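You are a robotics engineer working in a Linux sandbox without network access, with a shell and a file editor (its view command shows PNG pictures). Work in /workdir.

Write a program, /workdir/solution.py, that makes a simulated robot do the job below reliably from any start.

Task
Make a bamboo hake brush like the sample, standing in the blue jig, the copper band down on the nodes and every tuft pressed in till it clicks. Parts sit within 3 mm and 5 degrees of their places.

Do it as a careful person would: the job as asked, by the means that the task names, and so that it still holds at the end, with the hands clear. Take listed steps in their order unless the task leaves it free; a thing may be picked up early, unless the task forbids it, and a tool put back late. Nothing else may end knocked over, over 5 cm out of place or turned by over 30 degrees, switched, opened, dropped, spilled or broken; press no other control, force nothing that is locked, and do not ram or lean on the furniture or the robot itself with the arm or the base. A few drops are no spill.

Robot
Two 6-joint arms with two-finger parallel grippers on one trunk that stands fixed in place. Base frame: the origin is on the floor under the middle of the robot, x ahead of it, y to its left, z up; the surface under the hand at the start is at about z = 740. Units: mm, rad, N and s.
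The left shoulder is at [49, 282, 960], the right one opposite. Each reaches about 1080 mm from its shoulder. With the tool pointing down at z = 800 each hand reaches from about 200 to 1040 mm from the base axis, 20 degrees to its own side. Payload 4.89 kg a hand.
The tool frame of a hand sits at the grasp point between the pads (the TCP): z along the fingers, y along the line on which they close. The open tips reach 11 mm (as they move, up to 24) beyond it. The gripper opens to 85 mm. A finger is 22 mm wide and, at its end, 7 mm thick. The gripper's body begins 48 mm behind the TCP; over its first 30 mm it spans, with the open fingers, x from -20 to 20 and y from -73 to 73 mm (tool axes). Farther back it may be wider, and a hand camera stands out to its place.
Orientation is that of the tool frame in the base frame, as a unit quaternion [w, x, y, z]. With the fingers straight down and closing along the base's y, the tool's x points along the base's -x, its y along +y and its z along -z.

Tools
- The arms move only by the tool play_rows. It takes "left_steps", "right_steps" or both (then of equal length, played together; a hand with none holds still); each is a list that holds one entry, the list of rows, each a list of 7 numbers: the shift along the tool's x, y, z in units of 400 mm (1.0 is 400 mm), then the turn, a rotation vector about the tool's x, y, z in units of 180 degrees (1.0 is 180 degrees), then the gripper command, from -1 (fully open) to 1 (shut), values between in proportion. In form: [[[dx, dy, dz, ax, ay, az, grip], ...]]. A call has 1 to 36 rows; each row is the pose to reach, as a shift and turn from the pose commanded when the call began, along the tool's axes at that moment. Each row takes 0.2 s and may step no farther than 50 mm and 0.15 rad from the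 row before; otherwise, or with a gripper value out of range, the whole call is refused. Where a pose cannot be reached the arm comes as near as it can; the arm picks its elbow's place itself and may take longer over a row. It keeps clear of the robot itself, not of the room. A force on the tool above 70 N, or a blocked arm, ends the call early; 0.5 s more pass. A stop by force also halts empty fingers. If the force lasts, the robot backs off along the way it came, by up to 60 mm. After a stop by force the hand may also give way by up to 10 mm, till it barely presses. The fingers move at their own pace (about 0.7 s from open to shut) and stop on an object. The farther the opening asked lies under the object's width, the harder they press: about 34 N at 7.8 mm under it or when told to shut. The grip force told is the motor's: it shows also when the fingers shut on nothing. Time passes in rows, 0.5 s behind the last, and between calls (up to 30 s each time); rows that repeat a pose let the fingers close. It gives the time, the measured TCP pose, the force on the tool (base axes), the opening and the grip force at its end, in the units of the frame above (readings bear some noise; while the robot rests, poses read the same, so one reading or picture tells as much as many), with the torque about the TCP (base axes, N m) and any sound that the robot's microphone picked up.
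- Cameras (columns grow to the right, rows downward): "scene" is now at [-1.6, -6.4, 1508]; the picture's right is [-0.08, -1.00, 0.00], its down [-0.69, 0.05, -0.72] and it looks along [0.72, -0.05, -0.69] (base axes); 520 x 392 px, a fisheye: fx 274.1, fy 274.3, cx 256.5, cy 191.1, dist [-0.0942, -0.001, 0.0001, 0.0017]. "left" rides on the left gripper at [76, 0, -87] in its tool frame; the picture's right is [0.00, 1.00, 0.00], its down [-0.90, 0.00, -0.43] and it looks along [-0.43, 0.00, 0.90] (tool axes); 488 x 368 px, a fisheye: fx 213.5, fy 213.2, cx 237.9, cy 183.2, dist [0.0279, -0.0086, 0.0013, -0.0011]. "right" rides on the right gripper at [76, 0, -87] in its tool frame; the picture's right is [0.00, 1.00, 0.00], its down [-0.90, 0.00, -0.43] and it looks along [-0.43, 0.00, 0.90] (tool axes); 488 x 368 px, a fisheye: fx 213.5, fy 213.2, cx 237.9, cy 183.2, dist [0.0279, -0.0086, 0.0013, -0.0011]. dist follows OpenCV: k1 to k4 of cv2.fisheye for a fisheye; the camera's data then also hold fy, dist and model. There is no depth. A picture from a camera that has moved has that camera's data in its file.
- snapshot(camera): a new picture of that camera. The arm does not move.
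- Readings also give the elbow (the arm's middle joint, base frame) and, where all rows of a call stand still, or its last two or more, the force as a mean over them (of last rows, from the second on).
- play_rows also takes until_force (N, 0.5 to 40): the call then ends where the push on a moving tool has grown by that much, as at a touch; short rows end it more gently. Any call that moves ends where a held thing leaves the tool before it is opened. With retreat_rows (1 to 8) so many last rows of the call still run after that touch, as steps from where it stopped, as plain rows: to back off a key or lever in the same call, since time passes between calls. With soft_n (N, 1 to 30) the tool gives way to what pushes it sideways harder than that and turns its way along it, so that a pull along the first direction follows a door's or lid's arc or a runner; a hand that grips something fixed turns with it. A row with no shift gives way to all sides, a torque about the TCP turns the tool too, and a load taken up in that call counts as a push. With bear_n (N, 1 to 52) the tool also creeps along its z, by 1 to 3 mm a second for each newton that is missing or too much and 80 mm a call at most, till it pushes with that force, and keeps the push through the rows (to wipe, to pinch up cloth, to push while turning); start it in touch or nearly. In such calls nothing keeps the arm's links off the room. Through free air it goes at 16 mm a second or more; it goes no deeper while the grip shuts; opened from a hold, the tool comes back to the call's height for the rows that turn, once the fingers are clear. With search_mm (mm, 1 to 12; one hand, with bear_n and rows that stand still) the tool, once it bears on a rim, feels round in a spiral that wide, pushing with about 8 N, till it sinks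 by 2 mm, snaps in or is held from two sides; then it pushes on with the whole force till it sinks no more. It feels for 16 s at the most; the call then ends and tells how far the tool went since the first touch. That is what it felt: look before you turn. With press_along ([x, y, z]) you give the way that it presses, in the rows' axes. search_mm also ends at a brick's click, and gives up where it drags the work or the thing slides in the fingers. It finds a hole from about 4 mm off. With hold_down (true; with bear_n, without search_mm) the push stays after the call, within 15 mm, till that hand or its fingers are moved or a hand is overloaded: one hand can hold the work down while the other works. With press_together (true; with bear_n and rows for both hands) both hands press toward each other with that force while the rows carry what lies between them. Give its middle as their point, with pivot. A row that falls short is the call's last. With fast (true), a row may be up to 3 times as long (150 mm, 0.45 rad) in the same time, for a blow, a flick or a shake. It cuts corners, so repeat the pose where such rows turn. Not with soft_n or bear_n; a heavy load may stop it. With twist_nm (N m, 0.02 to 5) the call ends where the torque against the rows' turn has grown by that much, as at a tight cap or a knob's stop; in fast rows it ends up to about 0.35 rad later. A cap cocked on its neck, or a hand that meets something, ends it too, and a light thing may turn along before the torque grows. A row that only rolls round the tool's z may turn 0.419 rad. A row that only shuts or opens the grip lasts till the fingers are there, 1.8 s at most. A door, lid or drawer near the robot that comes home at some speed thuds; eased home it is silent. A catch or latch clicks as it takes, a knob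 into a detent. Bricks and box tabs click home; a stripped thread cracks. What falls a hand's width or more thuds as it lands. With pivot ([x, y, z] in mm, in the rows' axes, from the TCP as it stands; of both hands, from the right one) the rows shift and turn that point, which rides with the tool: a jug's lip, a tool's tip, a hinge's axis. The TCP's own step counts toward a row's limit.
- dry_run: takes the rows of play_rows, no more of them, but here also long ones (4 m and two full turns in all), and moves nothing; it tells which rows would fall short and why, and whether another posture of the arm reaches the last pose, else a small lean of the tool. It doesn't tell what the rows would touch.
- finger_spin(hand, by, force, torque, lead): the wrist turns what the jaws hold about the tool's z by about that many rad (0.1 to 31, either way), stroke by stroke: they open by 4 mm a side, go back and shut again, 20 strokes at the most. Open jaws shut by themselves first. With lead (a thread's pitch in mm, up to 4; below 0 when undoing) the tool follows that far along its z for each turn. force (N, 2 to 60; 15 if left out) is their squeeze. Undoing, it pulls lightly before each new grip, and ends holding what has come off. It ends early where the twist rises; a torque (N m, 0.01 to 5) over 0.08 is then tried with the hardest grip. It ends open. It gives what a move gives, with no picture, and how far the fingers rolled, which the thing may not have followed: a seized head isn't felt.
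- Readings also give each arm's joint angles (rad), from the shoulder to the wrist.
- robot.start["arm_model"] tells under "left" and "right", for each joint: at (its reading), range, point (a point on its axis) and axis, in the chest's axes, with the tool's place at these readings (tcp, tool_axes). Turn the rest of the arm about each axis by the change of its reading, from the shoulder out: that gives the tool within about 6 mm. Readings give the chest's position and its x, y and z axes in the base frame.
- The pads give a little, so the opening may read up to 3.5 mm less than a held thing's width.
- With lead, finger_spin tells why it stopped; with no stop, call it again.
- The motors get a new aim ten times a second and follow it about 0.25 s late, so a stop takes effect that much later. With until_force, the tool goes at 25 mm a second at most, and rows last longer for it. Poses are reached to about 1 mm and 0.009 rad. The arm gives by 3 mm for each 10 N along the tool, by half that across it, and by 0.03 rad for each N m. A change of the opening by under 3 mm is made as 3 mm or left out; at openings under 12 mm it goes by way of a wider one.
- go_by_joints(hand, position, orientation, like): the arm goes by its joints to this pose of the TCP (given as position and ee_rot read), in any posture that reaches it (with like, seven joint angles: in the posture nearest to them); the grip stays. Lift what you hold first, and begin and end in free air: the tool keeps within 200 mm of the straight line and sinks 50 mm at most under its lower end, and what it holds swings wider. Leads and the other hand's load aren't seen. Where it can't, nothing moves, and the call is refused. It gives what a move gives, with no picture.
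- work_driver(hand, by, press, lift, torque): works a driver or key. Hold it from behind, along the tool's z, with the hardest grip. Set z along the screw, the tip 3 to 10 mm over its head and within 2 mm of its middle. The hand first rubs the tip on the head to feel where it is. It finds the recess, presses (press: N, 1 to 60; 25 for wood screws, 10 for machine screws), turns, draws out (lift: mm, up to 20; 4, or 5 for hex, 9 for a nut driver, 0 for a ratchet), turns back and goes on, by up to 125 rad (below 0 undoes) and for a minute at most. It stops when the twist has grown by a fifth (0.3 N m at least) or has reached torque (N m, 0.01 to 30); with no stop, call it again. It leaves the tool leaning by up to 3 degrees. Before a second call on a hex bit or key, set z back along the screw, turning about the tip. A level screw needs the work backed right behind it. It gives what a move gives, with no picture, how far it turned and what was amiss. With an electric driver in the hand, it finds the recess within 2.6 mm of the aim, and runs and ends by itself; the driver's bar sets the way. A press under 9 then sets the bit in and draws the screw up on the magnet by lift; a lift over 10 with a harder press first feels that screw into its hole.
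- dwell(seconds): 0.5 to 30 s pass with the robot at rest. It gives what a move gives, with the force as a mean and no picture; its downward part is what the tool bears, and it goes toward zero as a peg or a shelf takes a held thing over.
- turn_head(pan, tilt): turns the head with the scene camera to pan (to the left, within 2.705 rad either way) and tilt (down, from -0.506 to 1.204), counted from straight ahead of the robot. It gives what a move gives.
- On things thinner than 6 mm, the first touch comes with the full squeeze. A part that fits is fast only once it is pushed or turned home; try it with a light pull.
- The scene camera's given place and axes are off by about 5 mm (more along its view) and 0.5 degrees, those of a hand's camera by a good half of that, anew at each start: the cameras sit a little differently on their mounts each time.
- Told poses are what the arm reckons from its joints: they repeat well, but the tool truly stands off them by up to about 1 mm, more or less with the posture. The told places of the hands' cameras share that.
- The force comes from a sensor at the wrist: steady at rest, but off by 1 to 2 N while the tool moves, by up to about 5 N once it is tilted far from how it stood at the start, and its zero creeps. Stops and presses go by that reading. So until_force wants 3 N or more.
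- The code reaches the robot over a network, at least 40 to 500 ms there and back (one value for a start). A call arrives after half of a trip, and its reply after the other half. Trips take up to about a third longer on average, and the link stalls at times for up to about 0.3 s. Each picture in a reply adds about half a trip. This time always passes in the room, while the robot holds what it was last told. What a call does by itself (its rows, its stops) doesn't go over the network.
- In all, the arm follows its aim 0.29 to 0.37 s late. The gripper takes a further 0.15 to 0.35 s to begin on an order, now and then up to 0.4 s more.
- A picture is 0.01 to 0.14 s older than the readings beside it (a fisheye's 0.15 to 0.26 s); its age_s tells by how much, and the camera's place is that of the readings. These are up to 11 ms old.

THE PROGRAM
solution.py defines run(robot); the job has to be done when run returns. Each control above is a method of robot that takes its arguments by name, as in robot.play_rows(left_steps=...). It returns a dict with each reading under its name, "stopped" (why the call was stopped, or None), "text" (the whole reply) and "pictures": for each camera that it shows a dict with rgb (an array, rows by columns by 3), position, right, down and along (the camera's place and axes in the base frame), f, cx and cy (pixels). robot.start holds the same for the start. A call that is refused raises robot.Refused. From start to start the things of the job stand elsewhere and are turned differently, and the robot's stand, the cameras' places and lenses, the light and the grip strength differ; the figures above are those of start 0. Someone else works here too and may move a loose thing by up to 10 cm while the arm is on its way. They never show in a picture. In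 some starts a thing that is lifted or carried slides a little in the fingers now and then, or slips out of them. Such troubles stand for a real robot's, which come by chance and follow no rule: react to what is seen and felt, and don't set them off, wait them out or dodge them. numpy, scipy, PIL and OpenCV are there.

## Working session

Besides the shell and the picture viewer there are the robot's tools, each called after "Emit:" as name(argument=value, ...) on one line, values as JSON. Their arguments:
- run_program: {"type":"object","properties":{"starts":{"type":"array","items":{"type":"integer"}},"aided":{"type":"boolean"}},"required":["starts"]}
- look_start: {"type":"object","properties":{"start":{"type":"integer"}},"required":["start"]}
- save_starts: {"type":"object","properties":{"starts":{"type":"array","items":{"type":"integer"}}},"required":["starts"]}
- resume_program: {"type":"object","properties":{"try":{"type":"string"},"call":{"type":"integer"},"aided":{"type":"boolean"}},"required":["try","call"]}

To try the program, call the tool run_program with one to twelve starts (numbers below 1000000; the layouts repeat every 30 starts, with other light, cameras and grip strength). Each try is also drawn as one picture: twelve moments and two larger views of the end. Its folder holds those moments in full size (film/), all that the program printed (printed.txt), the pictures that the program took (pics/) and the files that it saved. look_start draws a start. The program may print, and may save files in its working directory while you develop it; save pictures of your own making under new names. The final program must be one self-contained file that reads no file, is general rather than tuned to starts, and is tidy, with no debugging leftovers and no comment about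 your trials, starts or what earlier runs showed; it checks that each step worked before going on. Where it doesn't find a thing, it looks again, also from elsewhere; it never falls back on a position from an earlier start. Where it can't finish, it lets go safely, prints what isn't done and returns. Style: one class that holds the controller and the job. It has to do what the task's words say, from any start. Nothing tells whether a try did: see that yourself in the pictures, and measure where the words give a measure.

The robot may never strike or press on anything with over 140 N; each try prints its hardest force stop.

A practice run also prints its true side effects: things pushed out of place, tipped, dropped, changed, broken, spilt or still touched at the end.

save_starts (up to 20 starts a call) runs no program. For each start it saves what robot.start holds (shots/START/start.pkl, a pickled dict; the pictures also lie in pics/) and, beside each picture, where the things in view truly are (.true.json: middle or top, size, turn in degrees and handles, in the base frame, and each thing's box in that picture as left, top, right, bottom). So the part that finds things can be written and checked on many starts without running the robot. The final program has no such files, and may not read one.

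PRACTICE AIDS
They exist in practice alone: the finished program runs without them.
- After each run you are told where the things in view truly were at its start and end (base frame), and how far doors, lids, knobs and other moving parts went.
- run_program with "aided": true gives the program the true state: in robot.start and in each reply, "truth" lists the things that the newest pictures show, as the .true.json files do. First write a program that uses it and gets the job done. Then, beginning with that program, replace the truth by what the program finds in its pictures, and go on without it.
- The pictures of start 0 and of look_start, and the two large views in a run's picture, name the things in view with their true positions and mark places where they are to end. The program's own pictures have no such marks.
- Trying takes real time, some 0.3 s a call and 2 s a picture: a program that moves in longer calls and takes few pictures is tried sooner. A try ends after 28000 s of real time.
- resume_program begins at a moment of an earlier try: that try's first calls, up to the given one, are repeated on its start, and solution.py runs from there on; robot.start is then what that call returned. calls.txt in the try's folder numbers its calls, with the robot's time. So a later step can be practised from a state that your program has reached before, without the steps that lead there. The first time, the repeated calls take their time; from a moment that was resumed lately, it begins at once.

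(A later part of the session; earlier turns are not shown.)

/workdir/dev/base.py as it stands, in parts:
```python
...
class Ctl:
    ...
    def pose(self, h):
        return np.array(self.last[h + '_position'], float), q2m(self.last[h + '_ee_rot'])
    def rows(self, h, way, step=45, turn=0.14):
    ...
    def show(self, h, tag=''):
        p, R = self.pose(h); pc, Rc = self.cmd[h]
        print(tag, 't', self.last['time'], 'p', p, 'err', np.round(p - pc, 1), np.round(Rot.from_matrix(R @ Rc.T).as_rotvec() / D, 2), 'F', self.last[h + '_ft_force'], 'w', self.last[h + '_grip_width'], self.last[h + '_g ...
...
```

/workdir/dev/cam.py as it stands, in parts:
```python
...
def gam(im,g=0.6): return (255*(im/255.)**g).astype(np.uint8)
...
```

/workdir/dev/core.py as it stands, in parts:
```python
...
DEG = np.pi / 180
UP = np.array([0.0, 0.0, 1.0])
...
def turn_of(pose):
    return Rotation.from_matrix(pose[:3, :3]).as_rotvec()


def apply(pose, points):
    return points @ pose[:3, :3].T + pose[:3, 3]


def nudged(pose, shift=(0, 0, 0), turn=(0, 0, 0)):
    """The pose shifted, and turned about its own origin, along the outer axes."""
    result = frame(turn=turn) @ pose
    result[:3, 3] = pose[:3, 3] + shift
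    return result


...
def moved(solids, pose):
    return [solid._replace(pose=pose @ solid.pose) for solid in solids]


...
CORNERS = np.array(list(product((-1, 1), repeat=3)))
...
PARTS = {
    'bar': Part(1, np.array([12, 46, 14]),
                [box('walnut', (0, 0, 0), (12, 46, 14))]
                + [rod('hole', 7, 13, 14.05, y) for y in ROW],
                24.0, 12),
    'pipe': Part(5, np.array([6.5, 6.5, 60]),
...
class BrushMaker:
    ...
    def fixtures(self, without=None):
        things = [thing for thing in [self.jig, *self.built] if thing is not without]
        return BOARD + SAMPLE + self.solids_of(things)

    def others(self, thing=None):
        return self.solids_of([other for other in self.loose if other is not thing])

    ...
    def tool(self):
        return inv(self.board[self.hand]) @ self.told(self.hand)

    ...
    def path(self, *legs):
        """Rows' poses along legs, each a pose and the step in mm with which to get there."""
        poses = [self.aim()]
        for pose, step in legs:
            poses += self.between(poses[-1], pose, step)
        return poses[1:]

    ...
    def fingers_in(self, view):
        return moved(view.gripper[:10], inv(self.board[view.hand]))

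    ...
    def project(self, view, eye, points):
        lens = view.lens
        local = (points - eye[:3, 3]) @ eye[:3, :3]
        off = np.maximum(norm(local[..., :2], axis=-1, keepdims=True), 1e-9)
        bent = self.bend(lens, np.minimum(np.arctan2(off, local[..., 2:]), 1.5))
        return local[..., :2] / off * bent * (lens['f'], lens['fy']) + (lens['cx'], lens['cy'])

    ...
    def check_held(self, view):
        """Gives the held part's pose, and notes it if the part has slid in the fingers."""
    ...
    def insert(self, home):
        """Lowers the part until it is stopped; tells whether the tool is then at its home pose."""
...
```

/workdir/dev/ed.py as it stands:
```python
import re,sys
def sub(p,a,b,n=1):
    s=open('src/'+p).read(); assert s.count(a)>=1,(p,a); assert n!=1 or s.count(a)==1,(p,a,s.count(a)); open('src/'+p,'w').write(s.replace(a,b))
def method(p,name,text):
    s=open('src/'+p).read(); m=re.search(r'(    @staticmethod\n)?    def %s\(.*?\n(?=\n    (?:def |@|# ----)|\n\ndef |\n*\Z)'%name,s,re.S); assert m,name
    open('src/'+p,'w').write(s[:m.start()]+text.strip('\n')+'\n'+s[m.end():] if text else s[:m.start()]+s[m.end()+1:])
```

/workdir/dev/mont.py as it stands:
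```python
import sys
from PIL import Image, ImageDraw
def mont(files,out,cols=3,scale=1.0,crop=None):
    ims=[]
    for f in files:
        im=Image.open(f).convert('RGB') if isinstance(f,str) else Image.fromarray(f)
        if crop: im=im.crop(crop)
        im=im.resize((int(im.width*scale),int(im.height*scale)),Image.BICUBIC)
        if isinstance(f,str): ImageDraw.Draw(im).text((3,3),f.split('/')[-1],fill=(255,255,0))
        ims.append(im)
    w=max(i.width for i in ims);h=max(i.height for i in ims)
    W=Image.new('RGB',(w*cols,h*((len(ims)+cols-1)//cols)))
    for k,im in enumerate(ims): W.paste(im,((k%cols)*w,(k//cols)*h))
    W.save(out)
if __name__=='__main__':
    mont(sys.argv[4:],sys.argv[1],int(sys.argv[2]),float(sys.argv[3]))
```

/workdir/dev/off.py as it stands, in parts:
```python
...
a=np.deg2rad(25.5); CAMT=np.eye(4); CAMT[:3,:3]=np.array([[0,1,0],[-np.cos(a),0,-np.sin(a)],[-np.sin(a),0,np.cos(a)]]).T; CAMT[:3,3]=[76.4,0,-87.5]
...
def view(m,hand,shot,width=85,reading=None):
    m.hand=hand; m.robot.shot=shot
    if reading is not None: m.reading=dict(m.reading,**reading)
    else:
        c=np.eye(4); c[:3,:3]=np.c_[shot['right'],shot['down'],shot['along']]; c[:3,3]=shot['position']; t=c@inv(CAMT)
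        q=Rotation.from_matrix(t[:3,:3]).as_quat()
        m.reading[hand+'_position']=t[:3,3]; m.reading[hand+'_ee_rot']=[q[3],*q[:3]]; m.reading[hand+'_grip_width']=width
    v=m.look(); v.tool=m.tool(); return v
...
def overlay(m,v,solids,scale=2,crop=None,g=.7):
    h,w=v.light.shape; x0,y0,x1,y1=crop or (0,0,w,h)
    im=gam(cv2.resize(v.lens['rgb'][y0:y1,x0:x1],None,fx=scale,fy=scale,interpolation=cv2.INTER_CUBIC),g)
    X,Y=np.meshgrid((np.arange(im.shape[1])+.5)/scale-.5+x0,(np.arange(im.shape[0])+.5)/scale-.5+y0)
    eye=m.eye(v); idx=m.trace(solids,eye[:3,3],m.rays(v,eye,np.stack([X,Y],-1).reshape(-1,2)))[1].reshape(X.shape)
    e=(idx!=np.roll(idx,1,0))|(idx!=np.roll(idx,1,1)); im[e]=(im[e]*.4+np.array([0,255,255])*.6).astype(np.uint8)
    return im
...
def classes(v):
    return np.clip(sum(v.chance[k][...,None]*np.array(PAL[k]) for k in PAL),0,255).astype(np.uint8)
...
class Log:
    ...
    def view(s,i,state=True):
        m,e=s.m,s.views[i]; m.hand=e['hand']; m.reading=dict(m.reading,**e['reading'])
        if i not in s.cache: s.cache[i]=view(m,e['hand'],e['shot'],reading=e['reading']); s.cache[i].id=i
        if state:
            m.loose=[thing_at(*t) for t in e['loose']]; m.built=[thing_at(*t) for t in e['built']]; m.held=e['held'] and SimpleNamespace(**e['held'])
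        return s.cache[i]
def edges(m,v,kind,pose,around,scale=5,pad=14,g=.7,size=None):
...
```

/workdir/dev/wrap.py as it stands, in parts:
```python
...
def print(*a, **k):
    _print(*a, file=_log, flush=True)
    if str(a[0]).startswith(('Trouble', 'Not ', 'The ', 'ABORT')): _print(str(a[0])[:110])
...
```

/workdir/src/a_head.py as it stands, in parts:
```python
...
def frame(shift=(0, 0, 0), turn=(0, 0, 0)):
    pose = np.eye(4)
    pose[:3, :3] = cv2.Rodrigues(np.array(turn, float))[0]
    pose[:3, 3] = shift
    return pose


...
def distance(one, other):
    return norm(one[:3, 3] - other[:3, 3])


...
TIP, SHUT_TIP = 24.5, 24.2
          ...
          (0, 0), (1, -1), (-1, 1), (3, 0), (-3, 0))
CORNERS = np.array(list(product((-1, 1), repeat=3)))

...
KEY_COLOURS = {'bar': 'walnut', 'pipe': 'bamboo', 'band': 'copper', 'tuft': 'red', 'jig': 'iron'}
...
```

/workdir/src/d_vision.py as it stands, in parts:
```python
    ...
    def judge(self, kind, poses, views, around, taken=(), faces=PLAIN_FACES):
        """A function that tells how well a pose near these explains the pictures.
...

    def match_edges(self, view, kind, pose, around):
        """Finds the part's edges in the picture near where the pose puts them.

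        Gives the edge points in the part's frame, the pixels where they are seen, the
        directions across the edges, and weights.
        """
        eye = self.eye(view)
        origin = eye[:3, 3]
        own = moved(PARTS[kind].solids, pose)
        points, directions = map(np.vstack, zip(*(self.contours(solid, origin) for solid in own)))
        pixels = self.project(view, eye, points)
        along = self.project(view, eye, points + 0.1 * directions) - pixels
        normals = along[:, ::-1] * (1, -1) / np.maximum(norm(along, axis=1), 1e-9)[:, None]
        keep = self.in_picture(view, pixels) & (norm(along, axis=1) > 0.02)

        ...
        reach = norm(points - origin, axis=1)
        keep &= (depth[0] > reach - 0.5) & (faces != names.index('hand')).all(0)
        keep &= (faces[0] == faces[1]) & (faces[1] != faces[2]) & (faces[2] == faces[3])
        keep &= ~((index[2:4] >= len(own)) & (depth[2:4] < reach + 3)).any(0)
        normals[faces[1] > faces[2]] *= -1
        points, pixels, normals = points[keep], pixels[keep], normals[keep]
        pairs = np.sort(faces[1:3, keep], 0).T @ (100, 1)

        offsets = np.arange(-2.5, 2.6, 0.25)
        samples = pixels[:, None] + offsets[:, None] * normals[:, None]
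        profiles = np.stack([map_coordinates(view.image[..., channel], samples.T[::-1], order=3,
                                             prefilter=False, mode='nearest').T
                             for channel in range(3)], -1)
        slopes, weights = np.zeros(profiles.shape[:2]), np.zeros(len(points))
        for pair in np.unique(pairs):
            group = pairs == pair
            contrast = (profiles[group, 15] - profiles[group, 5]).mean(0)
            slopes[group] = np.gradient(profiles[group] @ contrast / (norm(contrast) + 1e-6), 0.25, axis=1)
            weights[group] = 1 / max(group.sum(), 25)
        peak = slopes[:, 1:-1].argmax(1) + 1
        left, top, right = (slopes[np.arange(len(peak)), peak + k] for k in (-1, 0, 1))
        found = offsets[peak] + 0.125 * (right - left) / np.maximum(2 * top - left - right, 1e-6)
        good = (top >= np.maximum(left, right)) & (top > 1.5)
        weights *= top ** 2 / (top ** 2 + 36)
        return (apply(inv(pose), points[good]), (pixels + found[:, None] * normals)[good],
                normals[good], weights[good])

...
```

```bash
cd /workdir; grep -n "measure \[41\|measure \[41, 42" -A3 runs/013_start12/printed.txt | cut -c1-200 | head; python3 - <<'E'
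import sys; sys.path.insert(0,'dev')
from off import *
L=Log('13:12'); m=L.m; e=[e for e in L.events if e[0]=='measure' and e[4][0]==41][1]; ims=[]
for i in (41,42):
    v=L.view(i); ims.append(edges(m,v,'band',e[3],m.fixtures(),scale=3,size=(140,200)))
    eye=m.eye(v); o=m.project(v,eye,apply(e[3],CORNERS*PARTS['band'].half)); c=(o.min(0)+o.max(0))/2; x0,y0=np.maximum(c-(70,100),0).astype(int)
    ims.append(cv2.resize(classes(v)[y0:y0+200,x0:x0+140],None,fx=3,fy=3))
cv2.imwrite('v/a.png',np.hstack(ims)[...,::-1])
E
```

```text
88: 281.9 #133   measure [41] moved [ 0.24 -0.84  0.  ] [164.28   8.67   7.5 ] z[0. 0. 1.] y108.2  | est-true [0.4 0.6 0.3] yaw 108.0 tilt 0
89: 285.8 #135   measure [41, 42] moved [-0.04 -0.3   0.  ] [164.23   8.37   7.5 ] z[0. 0. 1.] y108.2  | est-true [0.4 0.3 0.3] yaw 108.0 tilt 0
90- 290.3 #137   picked True w 23.3 43.0  | est-true [0.3 0.2 0.4] yaw 108.0 tilt 0
91- 293.8 #139   held 43 px [ 0.38  0.72  1.    0.97  0.   -0.07  0.01] shift [ 0.1  -0.27  0.02] turn [-0.   -0.02 -0.  ] w 23.3  | est-true [-0.2  0.4  0.3] yaw 90.0 tilt 0
92- 299.7 #140     touch 4 True tool [ 0.49 -0.86  0.48] F [0.  0.5 0.8]  | est-true [ 0.5  0.  -0.2] yaw 90.0 tilt 0
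```

View /workdir/v/a.png

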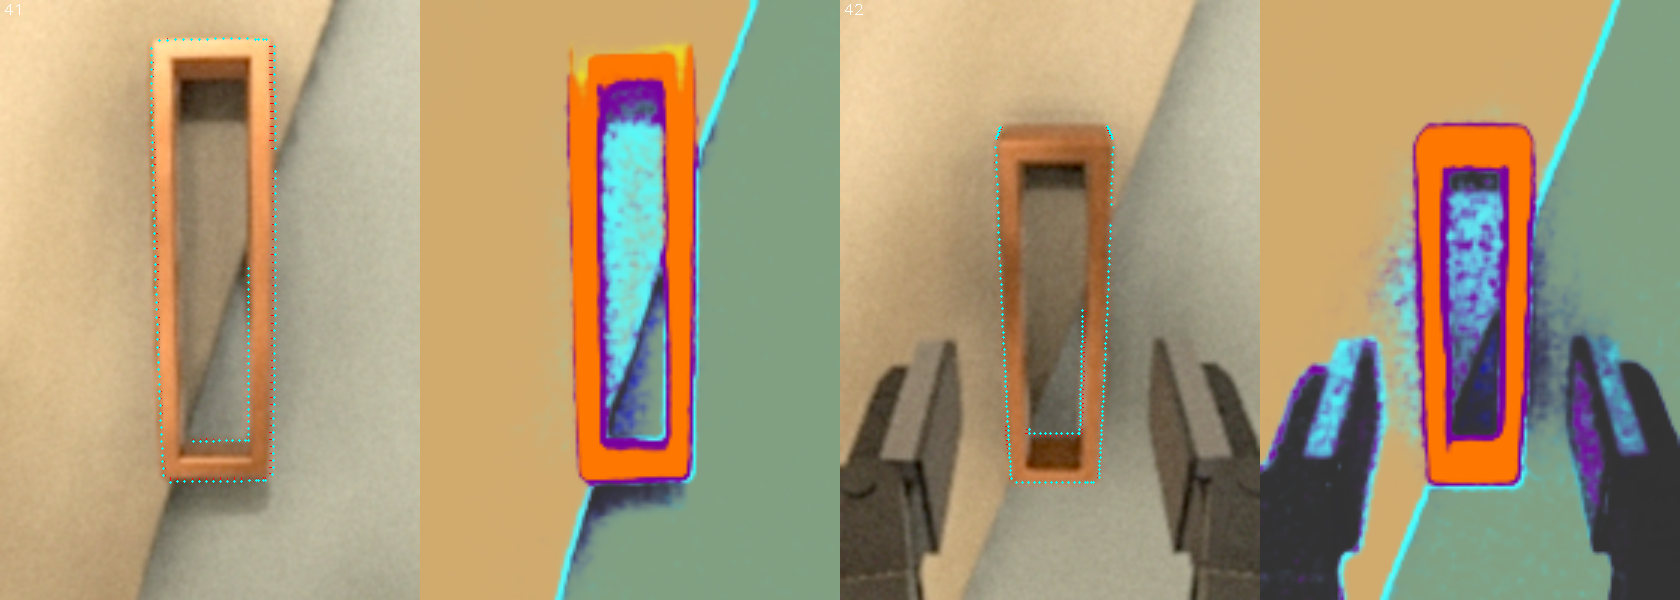

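```bash
cd /workdir; cat > dev/t8.py <<'E'
from off import *
from multiprocessing import Pool
def one(d):
    run='%d:%s'%(int(d[5:8]),d.split('start')[1]); L=Log(run); m=L.m; last=None; out=[]
    for e in L.views:
        if e['by']!='hover': last=None; continue
        if last: continue
        last=1
        if (run=='14:25' and e['id']>60) or (run=='13:13' and e['id']>25) or e['held']['kind'] not in sys.argv[1]: continue
        v=L.view(e['id']); p0=m.held.pose.copy(); k=m.held.kind; f=getattr(m.held,'fake',None); slid=f is not None
        if run=='13:13' and e['id']==25: f=nudged(p0,(4.8,0,13.4),(0,7*DEG,0)); slid=True
        if f is None: f=p0
        if abs(m.tool()[2,0])>.1 and k=='tuft' and slid: continue
        foot=lambda p:apply(p,-PARTS[k].half[2]*UP); t=time.process_time(); m.check_held(v); q=m.held.pose
        out.append((run,e['id'],k,slid,(f-p0)[2,3],turn_of(f@inv(p0))[1]/DEG,foot(q)-foot(f),turn_of(q@inv(f))[1]/DEG,getattr(m,'slide',0),time.process_time()-t))
    return out
if __name__=='__main__':
    R=sum(Pool(2).map(one,sorted(sum([glob.glob('runs/%03d_start*'%int(a)) for a in sys.argv[2:]],[]))),[]); pickle.dump(R,open('dev/t8.pkl','wb'))
    for k in PARTS:
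      for slid in (False,True):
        r=[x for x in R if x[2]==k and x[3]==slid]
        if not r: continue
        E=np.array([[*x[6],x[7]] for x in r]); bad=[x for x in r if abs(x[6][0])>1.5 or abs(x[6][2])>2.5 or abs(x[7])>3]
        print(k,'slid' if slid else 'firm',len(r),'med',np.median(E,0),'mad',np.median(abs(E),0),'p90',np.percentile(abs(E),90,axis=0),'bad',len(bad),'cpu %.2f'%np.mean([x[9] for x in r]))
        for x in bad[:int(os.environ.get('N',0))]: print('    %s %d dz %.1f sw %.1f'%(x[0],x[1],x[4],x[5]),x[6],'%.1f'%x[7],np.round(x[8],2))
E
export OMP_NUM_THREADS=1 OPENBLAS_NUM_THREADS=1; python3 dev/t8.py barbandpipetuft 13 14
cat > dev/t11.py <<'E'
from off import *
ims=[]
for a in sys.argv[1:]:
    r,ids=a.split('='); L=Log(r); m=L.m
    for i in map(int,ids.split(',')):
        v=L.view(i); k=m.held.kind; f=getattr(m.held,'fake',None); pose=m.tool()@(m.held.pose if f is None else f)
        eye=m.eye(v); o=m.project(v,eye,(m.tool()@m.held.pose)[:3,3][None])[0].astype(int); h=int(os.environ.get('H',62)); crop=(o[0]-30,o[1]-h,o[0]+30,o[1]+h); S=3
        a1=gam(cv2.resize(v.lens['rgb'][crop[1]:crop[3],crop[0]:crop[2]],None,fx=S,fy=S,interpolation=cv2.INTER_CUBIC),.8)
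        if os.environ.get('FIT'): pose=m.check_held(v)
        a2=overlay(m,v,moved(PARTS[k].solids,pose)+m.fingers_in(v),S,crop)
        a3=cv2.resize(classes(v)[crop[1]:crop[3],crop[0]:crop[2]],None,fx=S,fy=S,interpolation=cv2.INTER_NEAREST)
        cv2.putText(a1,f'{r} {i}',(3,14),0,.5,(255,255,255))
        ims.append(np.vstack([a1,a2,a3]))
cv2.imwrite('v/a.png',np.hstack(ims)[...,::-1])
E
python3 - <<'E'
import pickle
R=pickle.load(open('/workdir/dev/t8.pkl','rb'))
for k in('pipe','tuft'): print(k,[(x[0],x[1],round(x[4]),round(x[5])) for x in R if x[2]==k and x[3]][1:12])
E
```

```text
bar firm 13 med [-0.1  -0.03  0.03  0.04] mad [0.43 0.24 0.05 0.05] p90 [0.63 0.57 0.09 0.08] bad 0 cpu 0.05
bar slid 14 med [-0.05  0.36 -0.75  0.11] mad [1.38 0.4  1.28 1.63] p90 [3.58 0.56 1.88 5.32] bad 7 cpu 0.04
pipe firm 52 med [ 0.01  0.06 -0.    0.01] mad [0.05 0.09 0.01 0.02] p90 [0.09 0.23 1.32 0.04] bad 2 cpu 0.04
pipe slid 33 med [-3.91 -0.09 -4.08 -2.18] mad [11.31  0.16  4.08  6.42] p90 [16.71  0.36 12.56  9.62] bad 30 cpu 0.04
band firm 10 med [ 0.03 -0.17  0.01 -0.01] mad [0.28 0.29 0.02 0.01] p90 [0.66 0.41 0.03 0.06] bad 0 cpu 0.05
band slid 7 med [-1.08  0.01 -2.69 -5.48] mad [1.08 0.23 2.69 5.48] p90 [2.67 0.43 3.53 9.47] bad 5 cpu 0.04
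tuft firm 56 med [-0.05  0.03 -0.01 -0.07] mad [0.07 0.08 0.04 0.08] p90 [0.22 0.25 0.1  0.59] bad 4 cpu 0.04
tuft slid 36 med [ 0.84 -0.   -4.36 -0.76] mad [2.24 0.15 4.36 3.95] p90 [ 7.66  0.39 12.62  9.68] bad 32 cpu 0.03
pipe [('14:17', 20, 2, 0), ('14:17', 23, 10, 9), ('14:17', 27, 14, -10), ('14:17', 31, 5, -9), ('14:17', 35, 14, 6), ('14:20', 20, 11, 10), ('14:20', 24, 1, -1), ('14:20', 27, 7, -3), ('14:20', 34, 7, 5), ('14:22', 21, 3, 10), ('14:22', 25, 2, -8)]
tuft [('14:17', 48, 11, 6), ('14:17', 52, 17, -1), ('14:17', 55, 7, 8), ('14:17', 59, 14, -9), ('14:20', 42, 4, -3), ('14:20', 46, 13, -11), ('14:20', 50, 10, 2), ('14:20', 54, 9, -3), ('14:20', 58, 10, -6), ('14:21', 19, 10, -1), ('14:21', 22, 6, 9)]
```

```bash
cd /workdir; python3 dev/t11.py 14:17=20,23,27,35 14:20=20,34 13:13=25 13:5=24; cp v/a.png v/b1.png; H=40 python3 dev/t11.py 14:17=48,52,55,59 14:20=42,46,50 14:21=22; cp v/a.png v/b2.png
```

```text
Traceback (most recent call last):
  File "/workdir/dev/t11.py", line 6, in <module>
    v=L.view(i); k=m.held.kind; f=getattr(m.held,'fake',None); pose=m.tool()@(m.held.pose if f is None else f)
                   ^^^^^^^^^^^
AttributeError: 'NoneType' object has no attribute 'kind'
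```

View /workdir/v/b1.png

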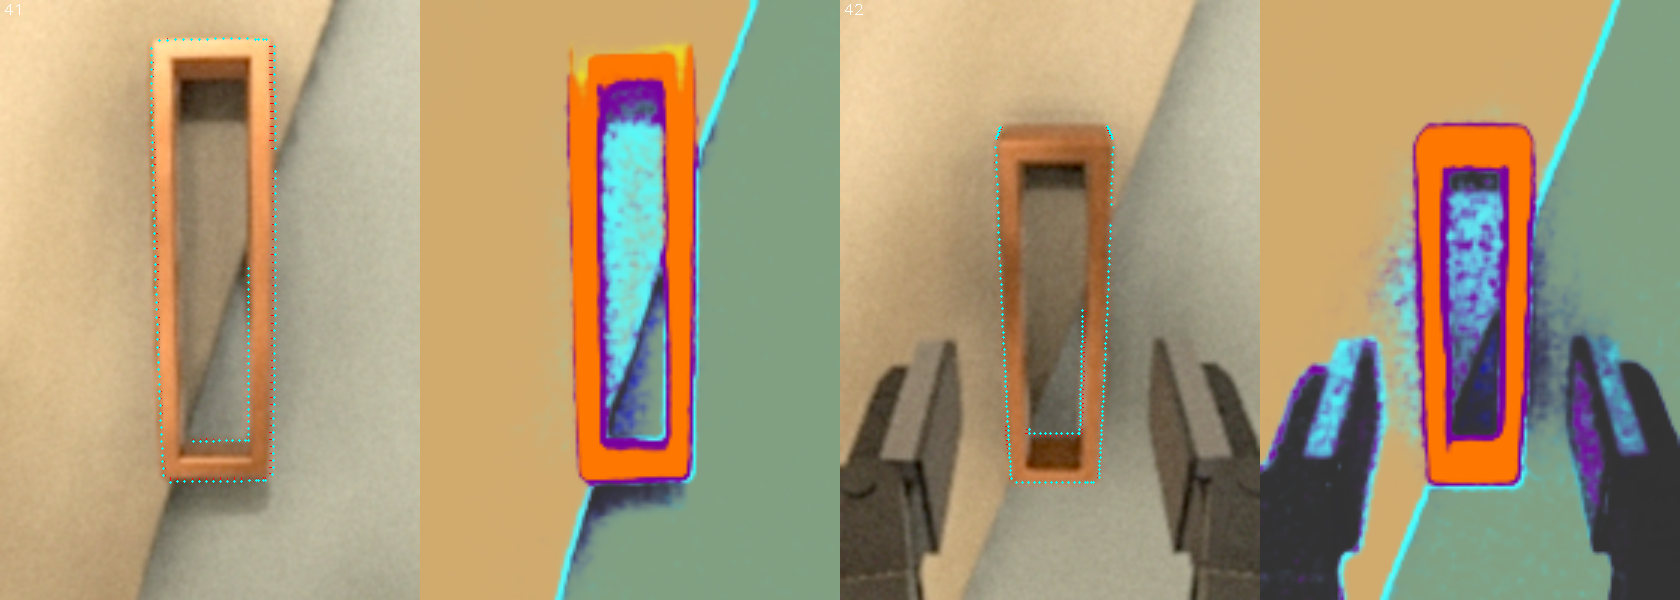

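View /workdir/v/b2.png

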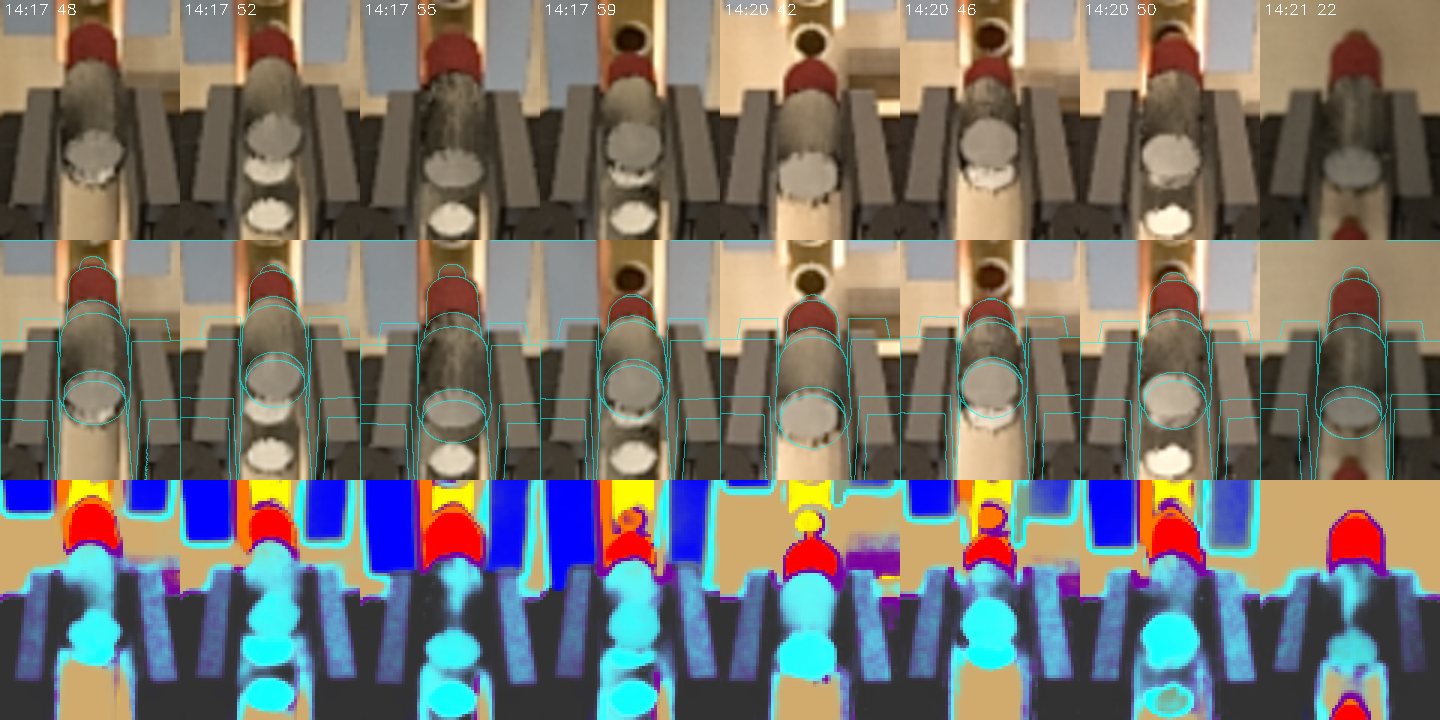

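```bash
cd /workdir; python3 dev/t11.py 14:17=20,23,27,35 14:20=20,34 14:24=20 13:13=25
```

```text
(no output)
```

View /workdir/v/a.png

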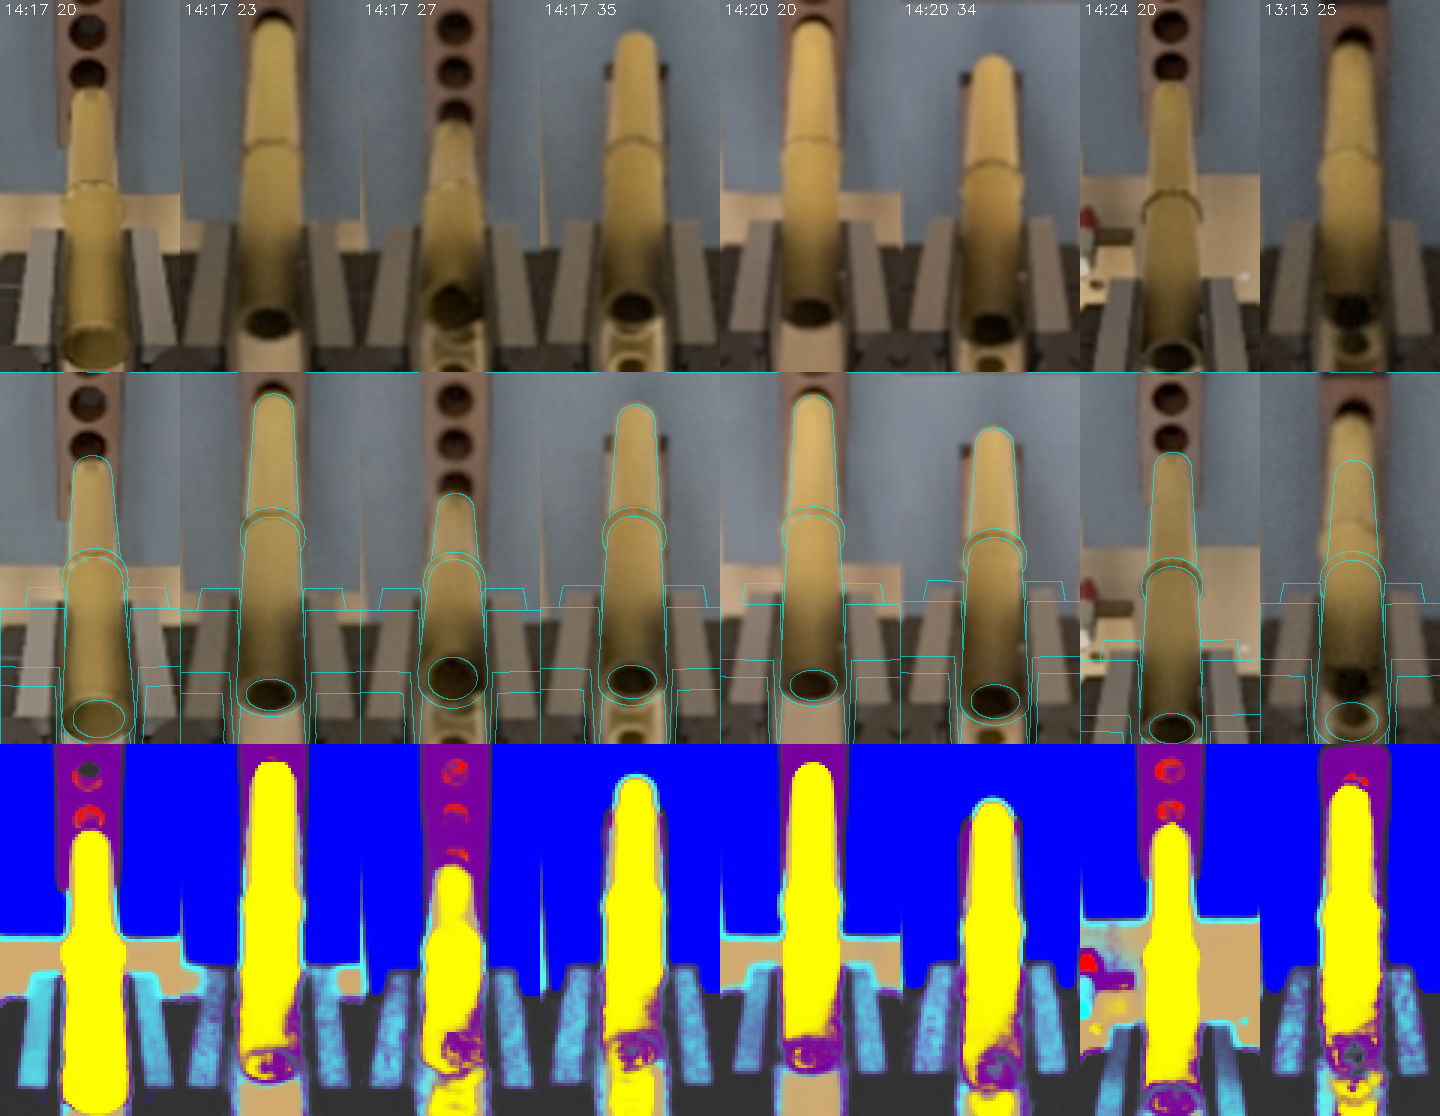

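```bash
cd /workdir; python3 - <<'E'
import sys; sys.path.insert(0,'dev')
from ed import *
s=open('src/d_vision.py').read()
s=s.replace('''    def match_edges(self, view, kind, pose, around):
        """Finds the part's edges in the picture near where the pose puts them.

        Gives the edge points in the part's frame, the pixels where they are seen, the
        directions across the edges, and weights.
        """
''','''    def edges(self, view, kind, pose, around):
        """The part's edges that the picture should show.

        Gives their points, their pixels, the directions across them, a number for the two faces
        that meet there, and the picture's colours at quarter pixels across them.
        """
''')
s=s.replace('''        offsets = np.arange(-2.5, 2.6, 0.25)
        samples = pixels[:, None] + offsets[:, None] * normals[:, None]
''','''        samples = pixels[:, None] + ACROSS[:, None] * normals[:, None]
''')
s=s.replace('''                             for channel in range(3)], -1)
        slopes, weights''','''                             for channel in range(3)], -1)
        return points, pixels, normals, pairs, profiles

    def match_edges(self, view, kind, pose, around):
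        """Finds the part's edges in the picture near where the pose puts them.

        Gives the edge points in the part's frame, the pixels where they are seen, the
        directions across the edges, and weights.
        """
        points, pixels, normals, pairs, profiles = self.edges(view, kind, pose, around)
        slopes, weights''')
s=s.replace("found = offsets[peak]","found = ACROSS[peak]")
open('src/d_vision.py','w').write(s)
sub('a_head.py',"CORNERS = np","ACROSS = np.arange(-2.5, 2.6, 0.25)\nCORNERS = np")
E
cat > dev/t27.py <<'E'
from off import *
from multiprocessing import Pool
DZ=np.arange(-4,23,1.)
def one(d):
    run='%d:%s'%(int(d[5:8]),d.split('start')[1]); L=Log(run); m=L.m; last=None; out=[]
    for e in L.views:
        if e['by']!='hover': last=None; continue
        if last: continue
        last=1
        if (run=='14:25' and e['id']>60) or (run=='13:13' and e['id']>25) or e['held']['kind'] not in sys.argv[1]: continue
        v=L.view(e['id']); p0=m.held.pose.copy(); k=m.held.kind; f=getattr(m.held,'fake',None); slid=f is not None
        if run=='13:13' and e['id']==25: f=nudged(p0,(4.8,0,13.4),(0,7*DEG,0)); slid=True
        if f is None: f=p0
        tool=m.tool()
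        if abs(tool[2,0])>.1: continue
        def pose(dz,sw): return tool@frame((0,0,TIP-10))@frame(turn=(0,sw*DEG,0))@frame((0,0,dz+10-TIP))@p0
        around=m.fixtures()+m.others(); alike=[s for s in around if s.face==KEY_COLOURS[k]]
        verdict=m.judge(k,[pose(a,b) for a in(0,20) for b in(-13,13)],[v],around,[],[KEY_COLOURS[k]])
        SW=np.arange(-14,14.1,.5); C=np.array([[verdict(pose(a,b)) for b in SW] for a in DZ]); rows=[]
        for i,a in enumerate(DZ):
            b=SW[C[i,:,0].argmax()]; P=pose(a,b); pts,px,n,pairs,prof=m.edges(v,k,P,around); loc=apply(inv(P),pts)
            rows.append((b,loc,n,pairs,prof))
        sw=turn_of(f@inv(p0))[1]/DEG; dz=min(np.arange(-3,20,.2),key=lambda a:distance(pose(a,sw),tool@f))
        out.append(dict(run=run,id=e['id'],k=k,slid=slid,dz=dz,sw=sw,C=C,rows=rows))
    return out
if __name__=='__main__':
    R=sum(Pool(2).map(one,sorted(sum([glob.glob('runs/%03d_start*'%int(a)) for a in sys.argv[2:]],[]))),[]); pickle.dump(R,open('dev/t27.pkl','wb')); print(len(R))
E
export OMP_NUM_THREADS=1 OPENBLAS_NUM_THREADS=1; time python3 dev/t27.py barbandpipetuft 13 14
cat > dev/t28.py <<'E'
from off import *
R=pickle.load(open('dev/t27.pkl','rb')); DZ=np.arange(-4,23,1.); SW=np.arange(-14,14.1,.5)
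def crisp(row,k):
    b,loc,n,pairs,prof=row; L=np.log(prof+8); step=(L[:,14]-L[:,6])-.5*(L[:,20]-L[:,0])*0; tot=0
    use=abs(n[:,1])>.4
    for p in np.unique(pairs[use]):
      for end in (-1,1):
        g=use&(pairs==p)&(np.sign(loc[:,2])==end)
        if g.any(): tot+=np.sqrt(norm(step[g].mean(0)))*g.sum()/ (g.sum()+5)
    return tot
if __name__=='__main__':
  for k in ('bar','band','pipe','tuft'):
    r=[x for x in R if x['k']==k]
    e=np.array([np.interp(x['dz'],DZ,[q[0] for q in x['rows']])-x['sw'] for x in r]); print(k,len(r),'swing error at true dz: med %.2f mad %.2f p90 %.2f max %.1f'%(np.median(e),np.median(abs(e-np.median(e))),np.percentile(abs(e),90),abs(e).max()))
    for name,fn in (('colour',lambda x:x['C'][:,:,0].max(1)),('crisp',lambda x:[crisp(q,k) for q in x['rows']])):
        e=np.array([DZ[np.argmax(fn(x))]-x['dz'] for x in r]); print('   ',name,'dz err med %.1f, within 1.5: %.2f, within 3: %.2f'%(np.median(e),np.mean(abs(e-np.median(e))<1.5),np.mean(abs(e-np.median(e))<3)))
E
python3 dev/t28.py
```

```text
211
bar 24 swing error at true dz: med -0.45 mad 1.05 p90 2.00 max 3.2
    colour dz err med 1.0, within 1.5: 0.67, within 3: 0.96
    crisp dz err med 1.0, within 1.5: 0.88, within 3: 1.00
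band 16 swing error at true dz: med -1.00 mad 0.51 p90 1.69 max 2.0
    colour dz err med -0.2, within 1.5: 0.75, within 3: 0.94
    crisp dz err med 6.2, within 1.5: 0.12, within 3: 0.44
pipe 85 swing error at true dz: med -0.90 mad 0.90 p90 3.30 max 5.5
    colour dz err med 2.0, within 1.5: 0.76, within 3: 0.84
    crisp dz err med 0.6, within 1.5: 0.74, within 3: 0.93
tuft 86 swing error at true dz: med -0.16 mad 1.02 p90 2.67 max 5.0
    colour dz err med -1.0, within 1.5: 0.74, within 3: 0.91
    crisp dz err med -0.0, within 1.5: 0.62, within 3: 0.87
real	1m23.673s
user	2m34.497s
sys	0m0.985s
```

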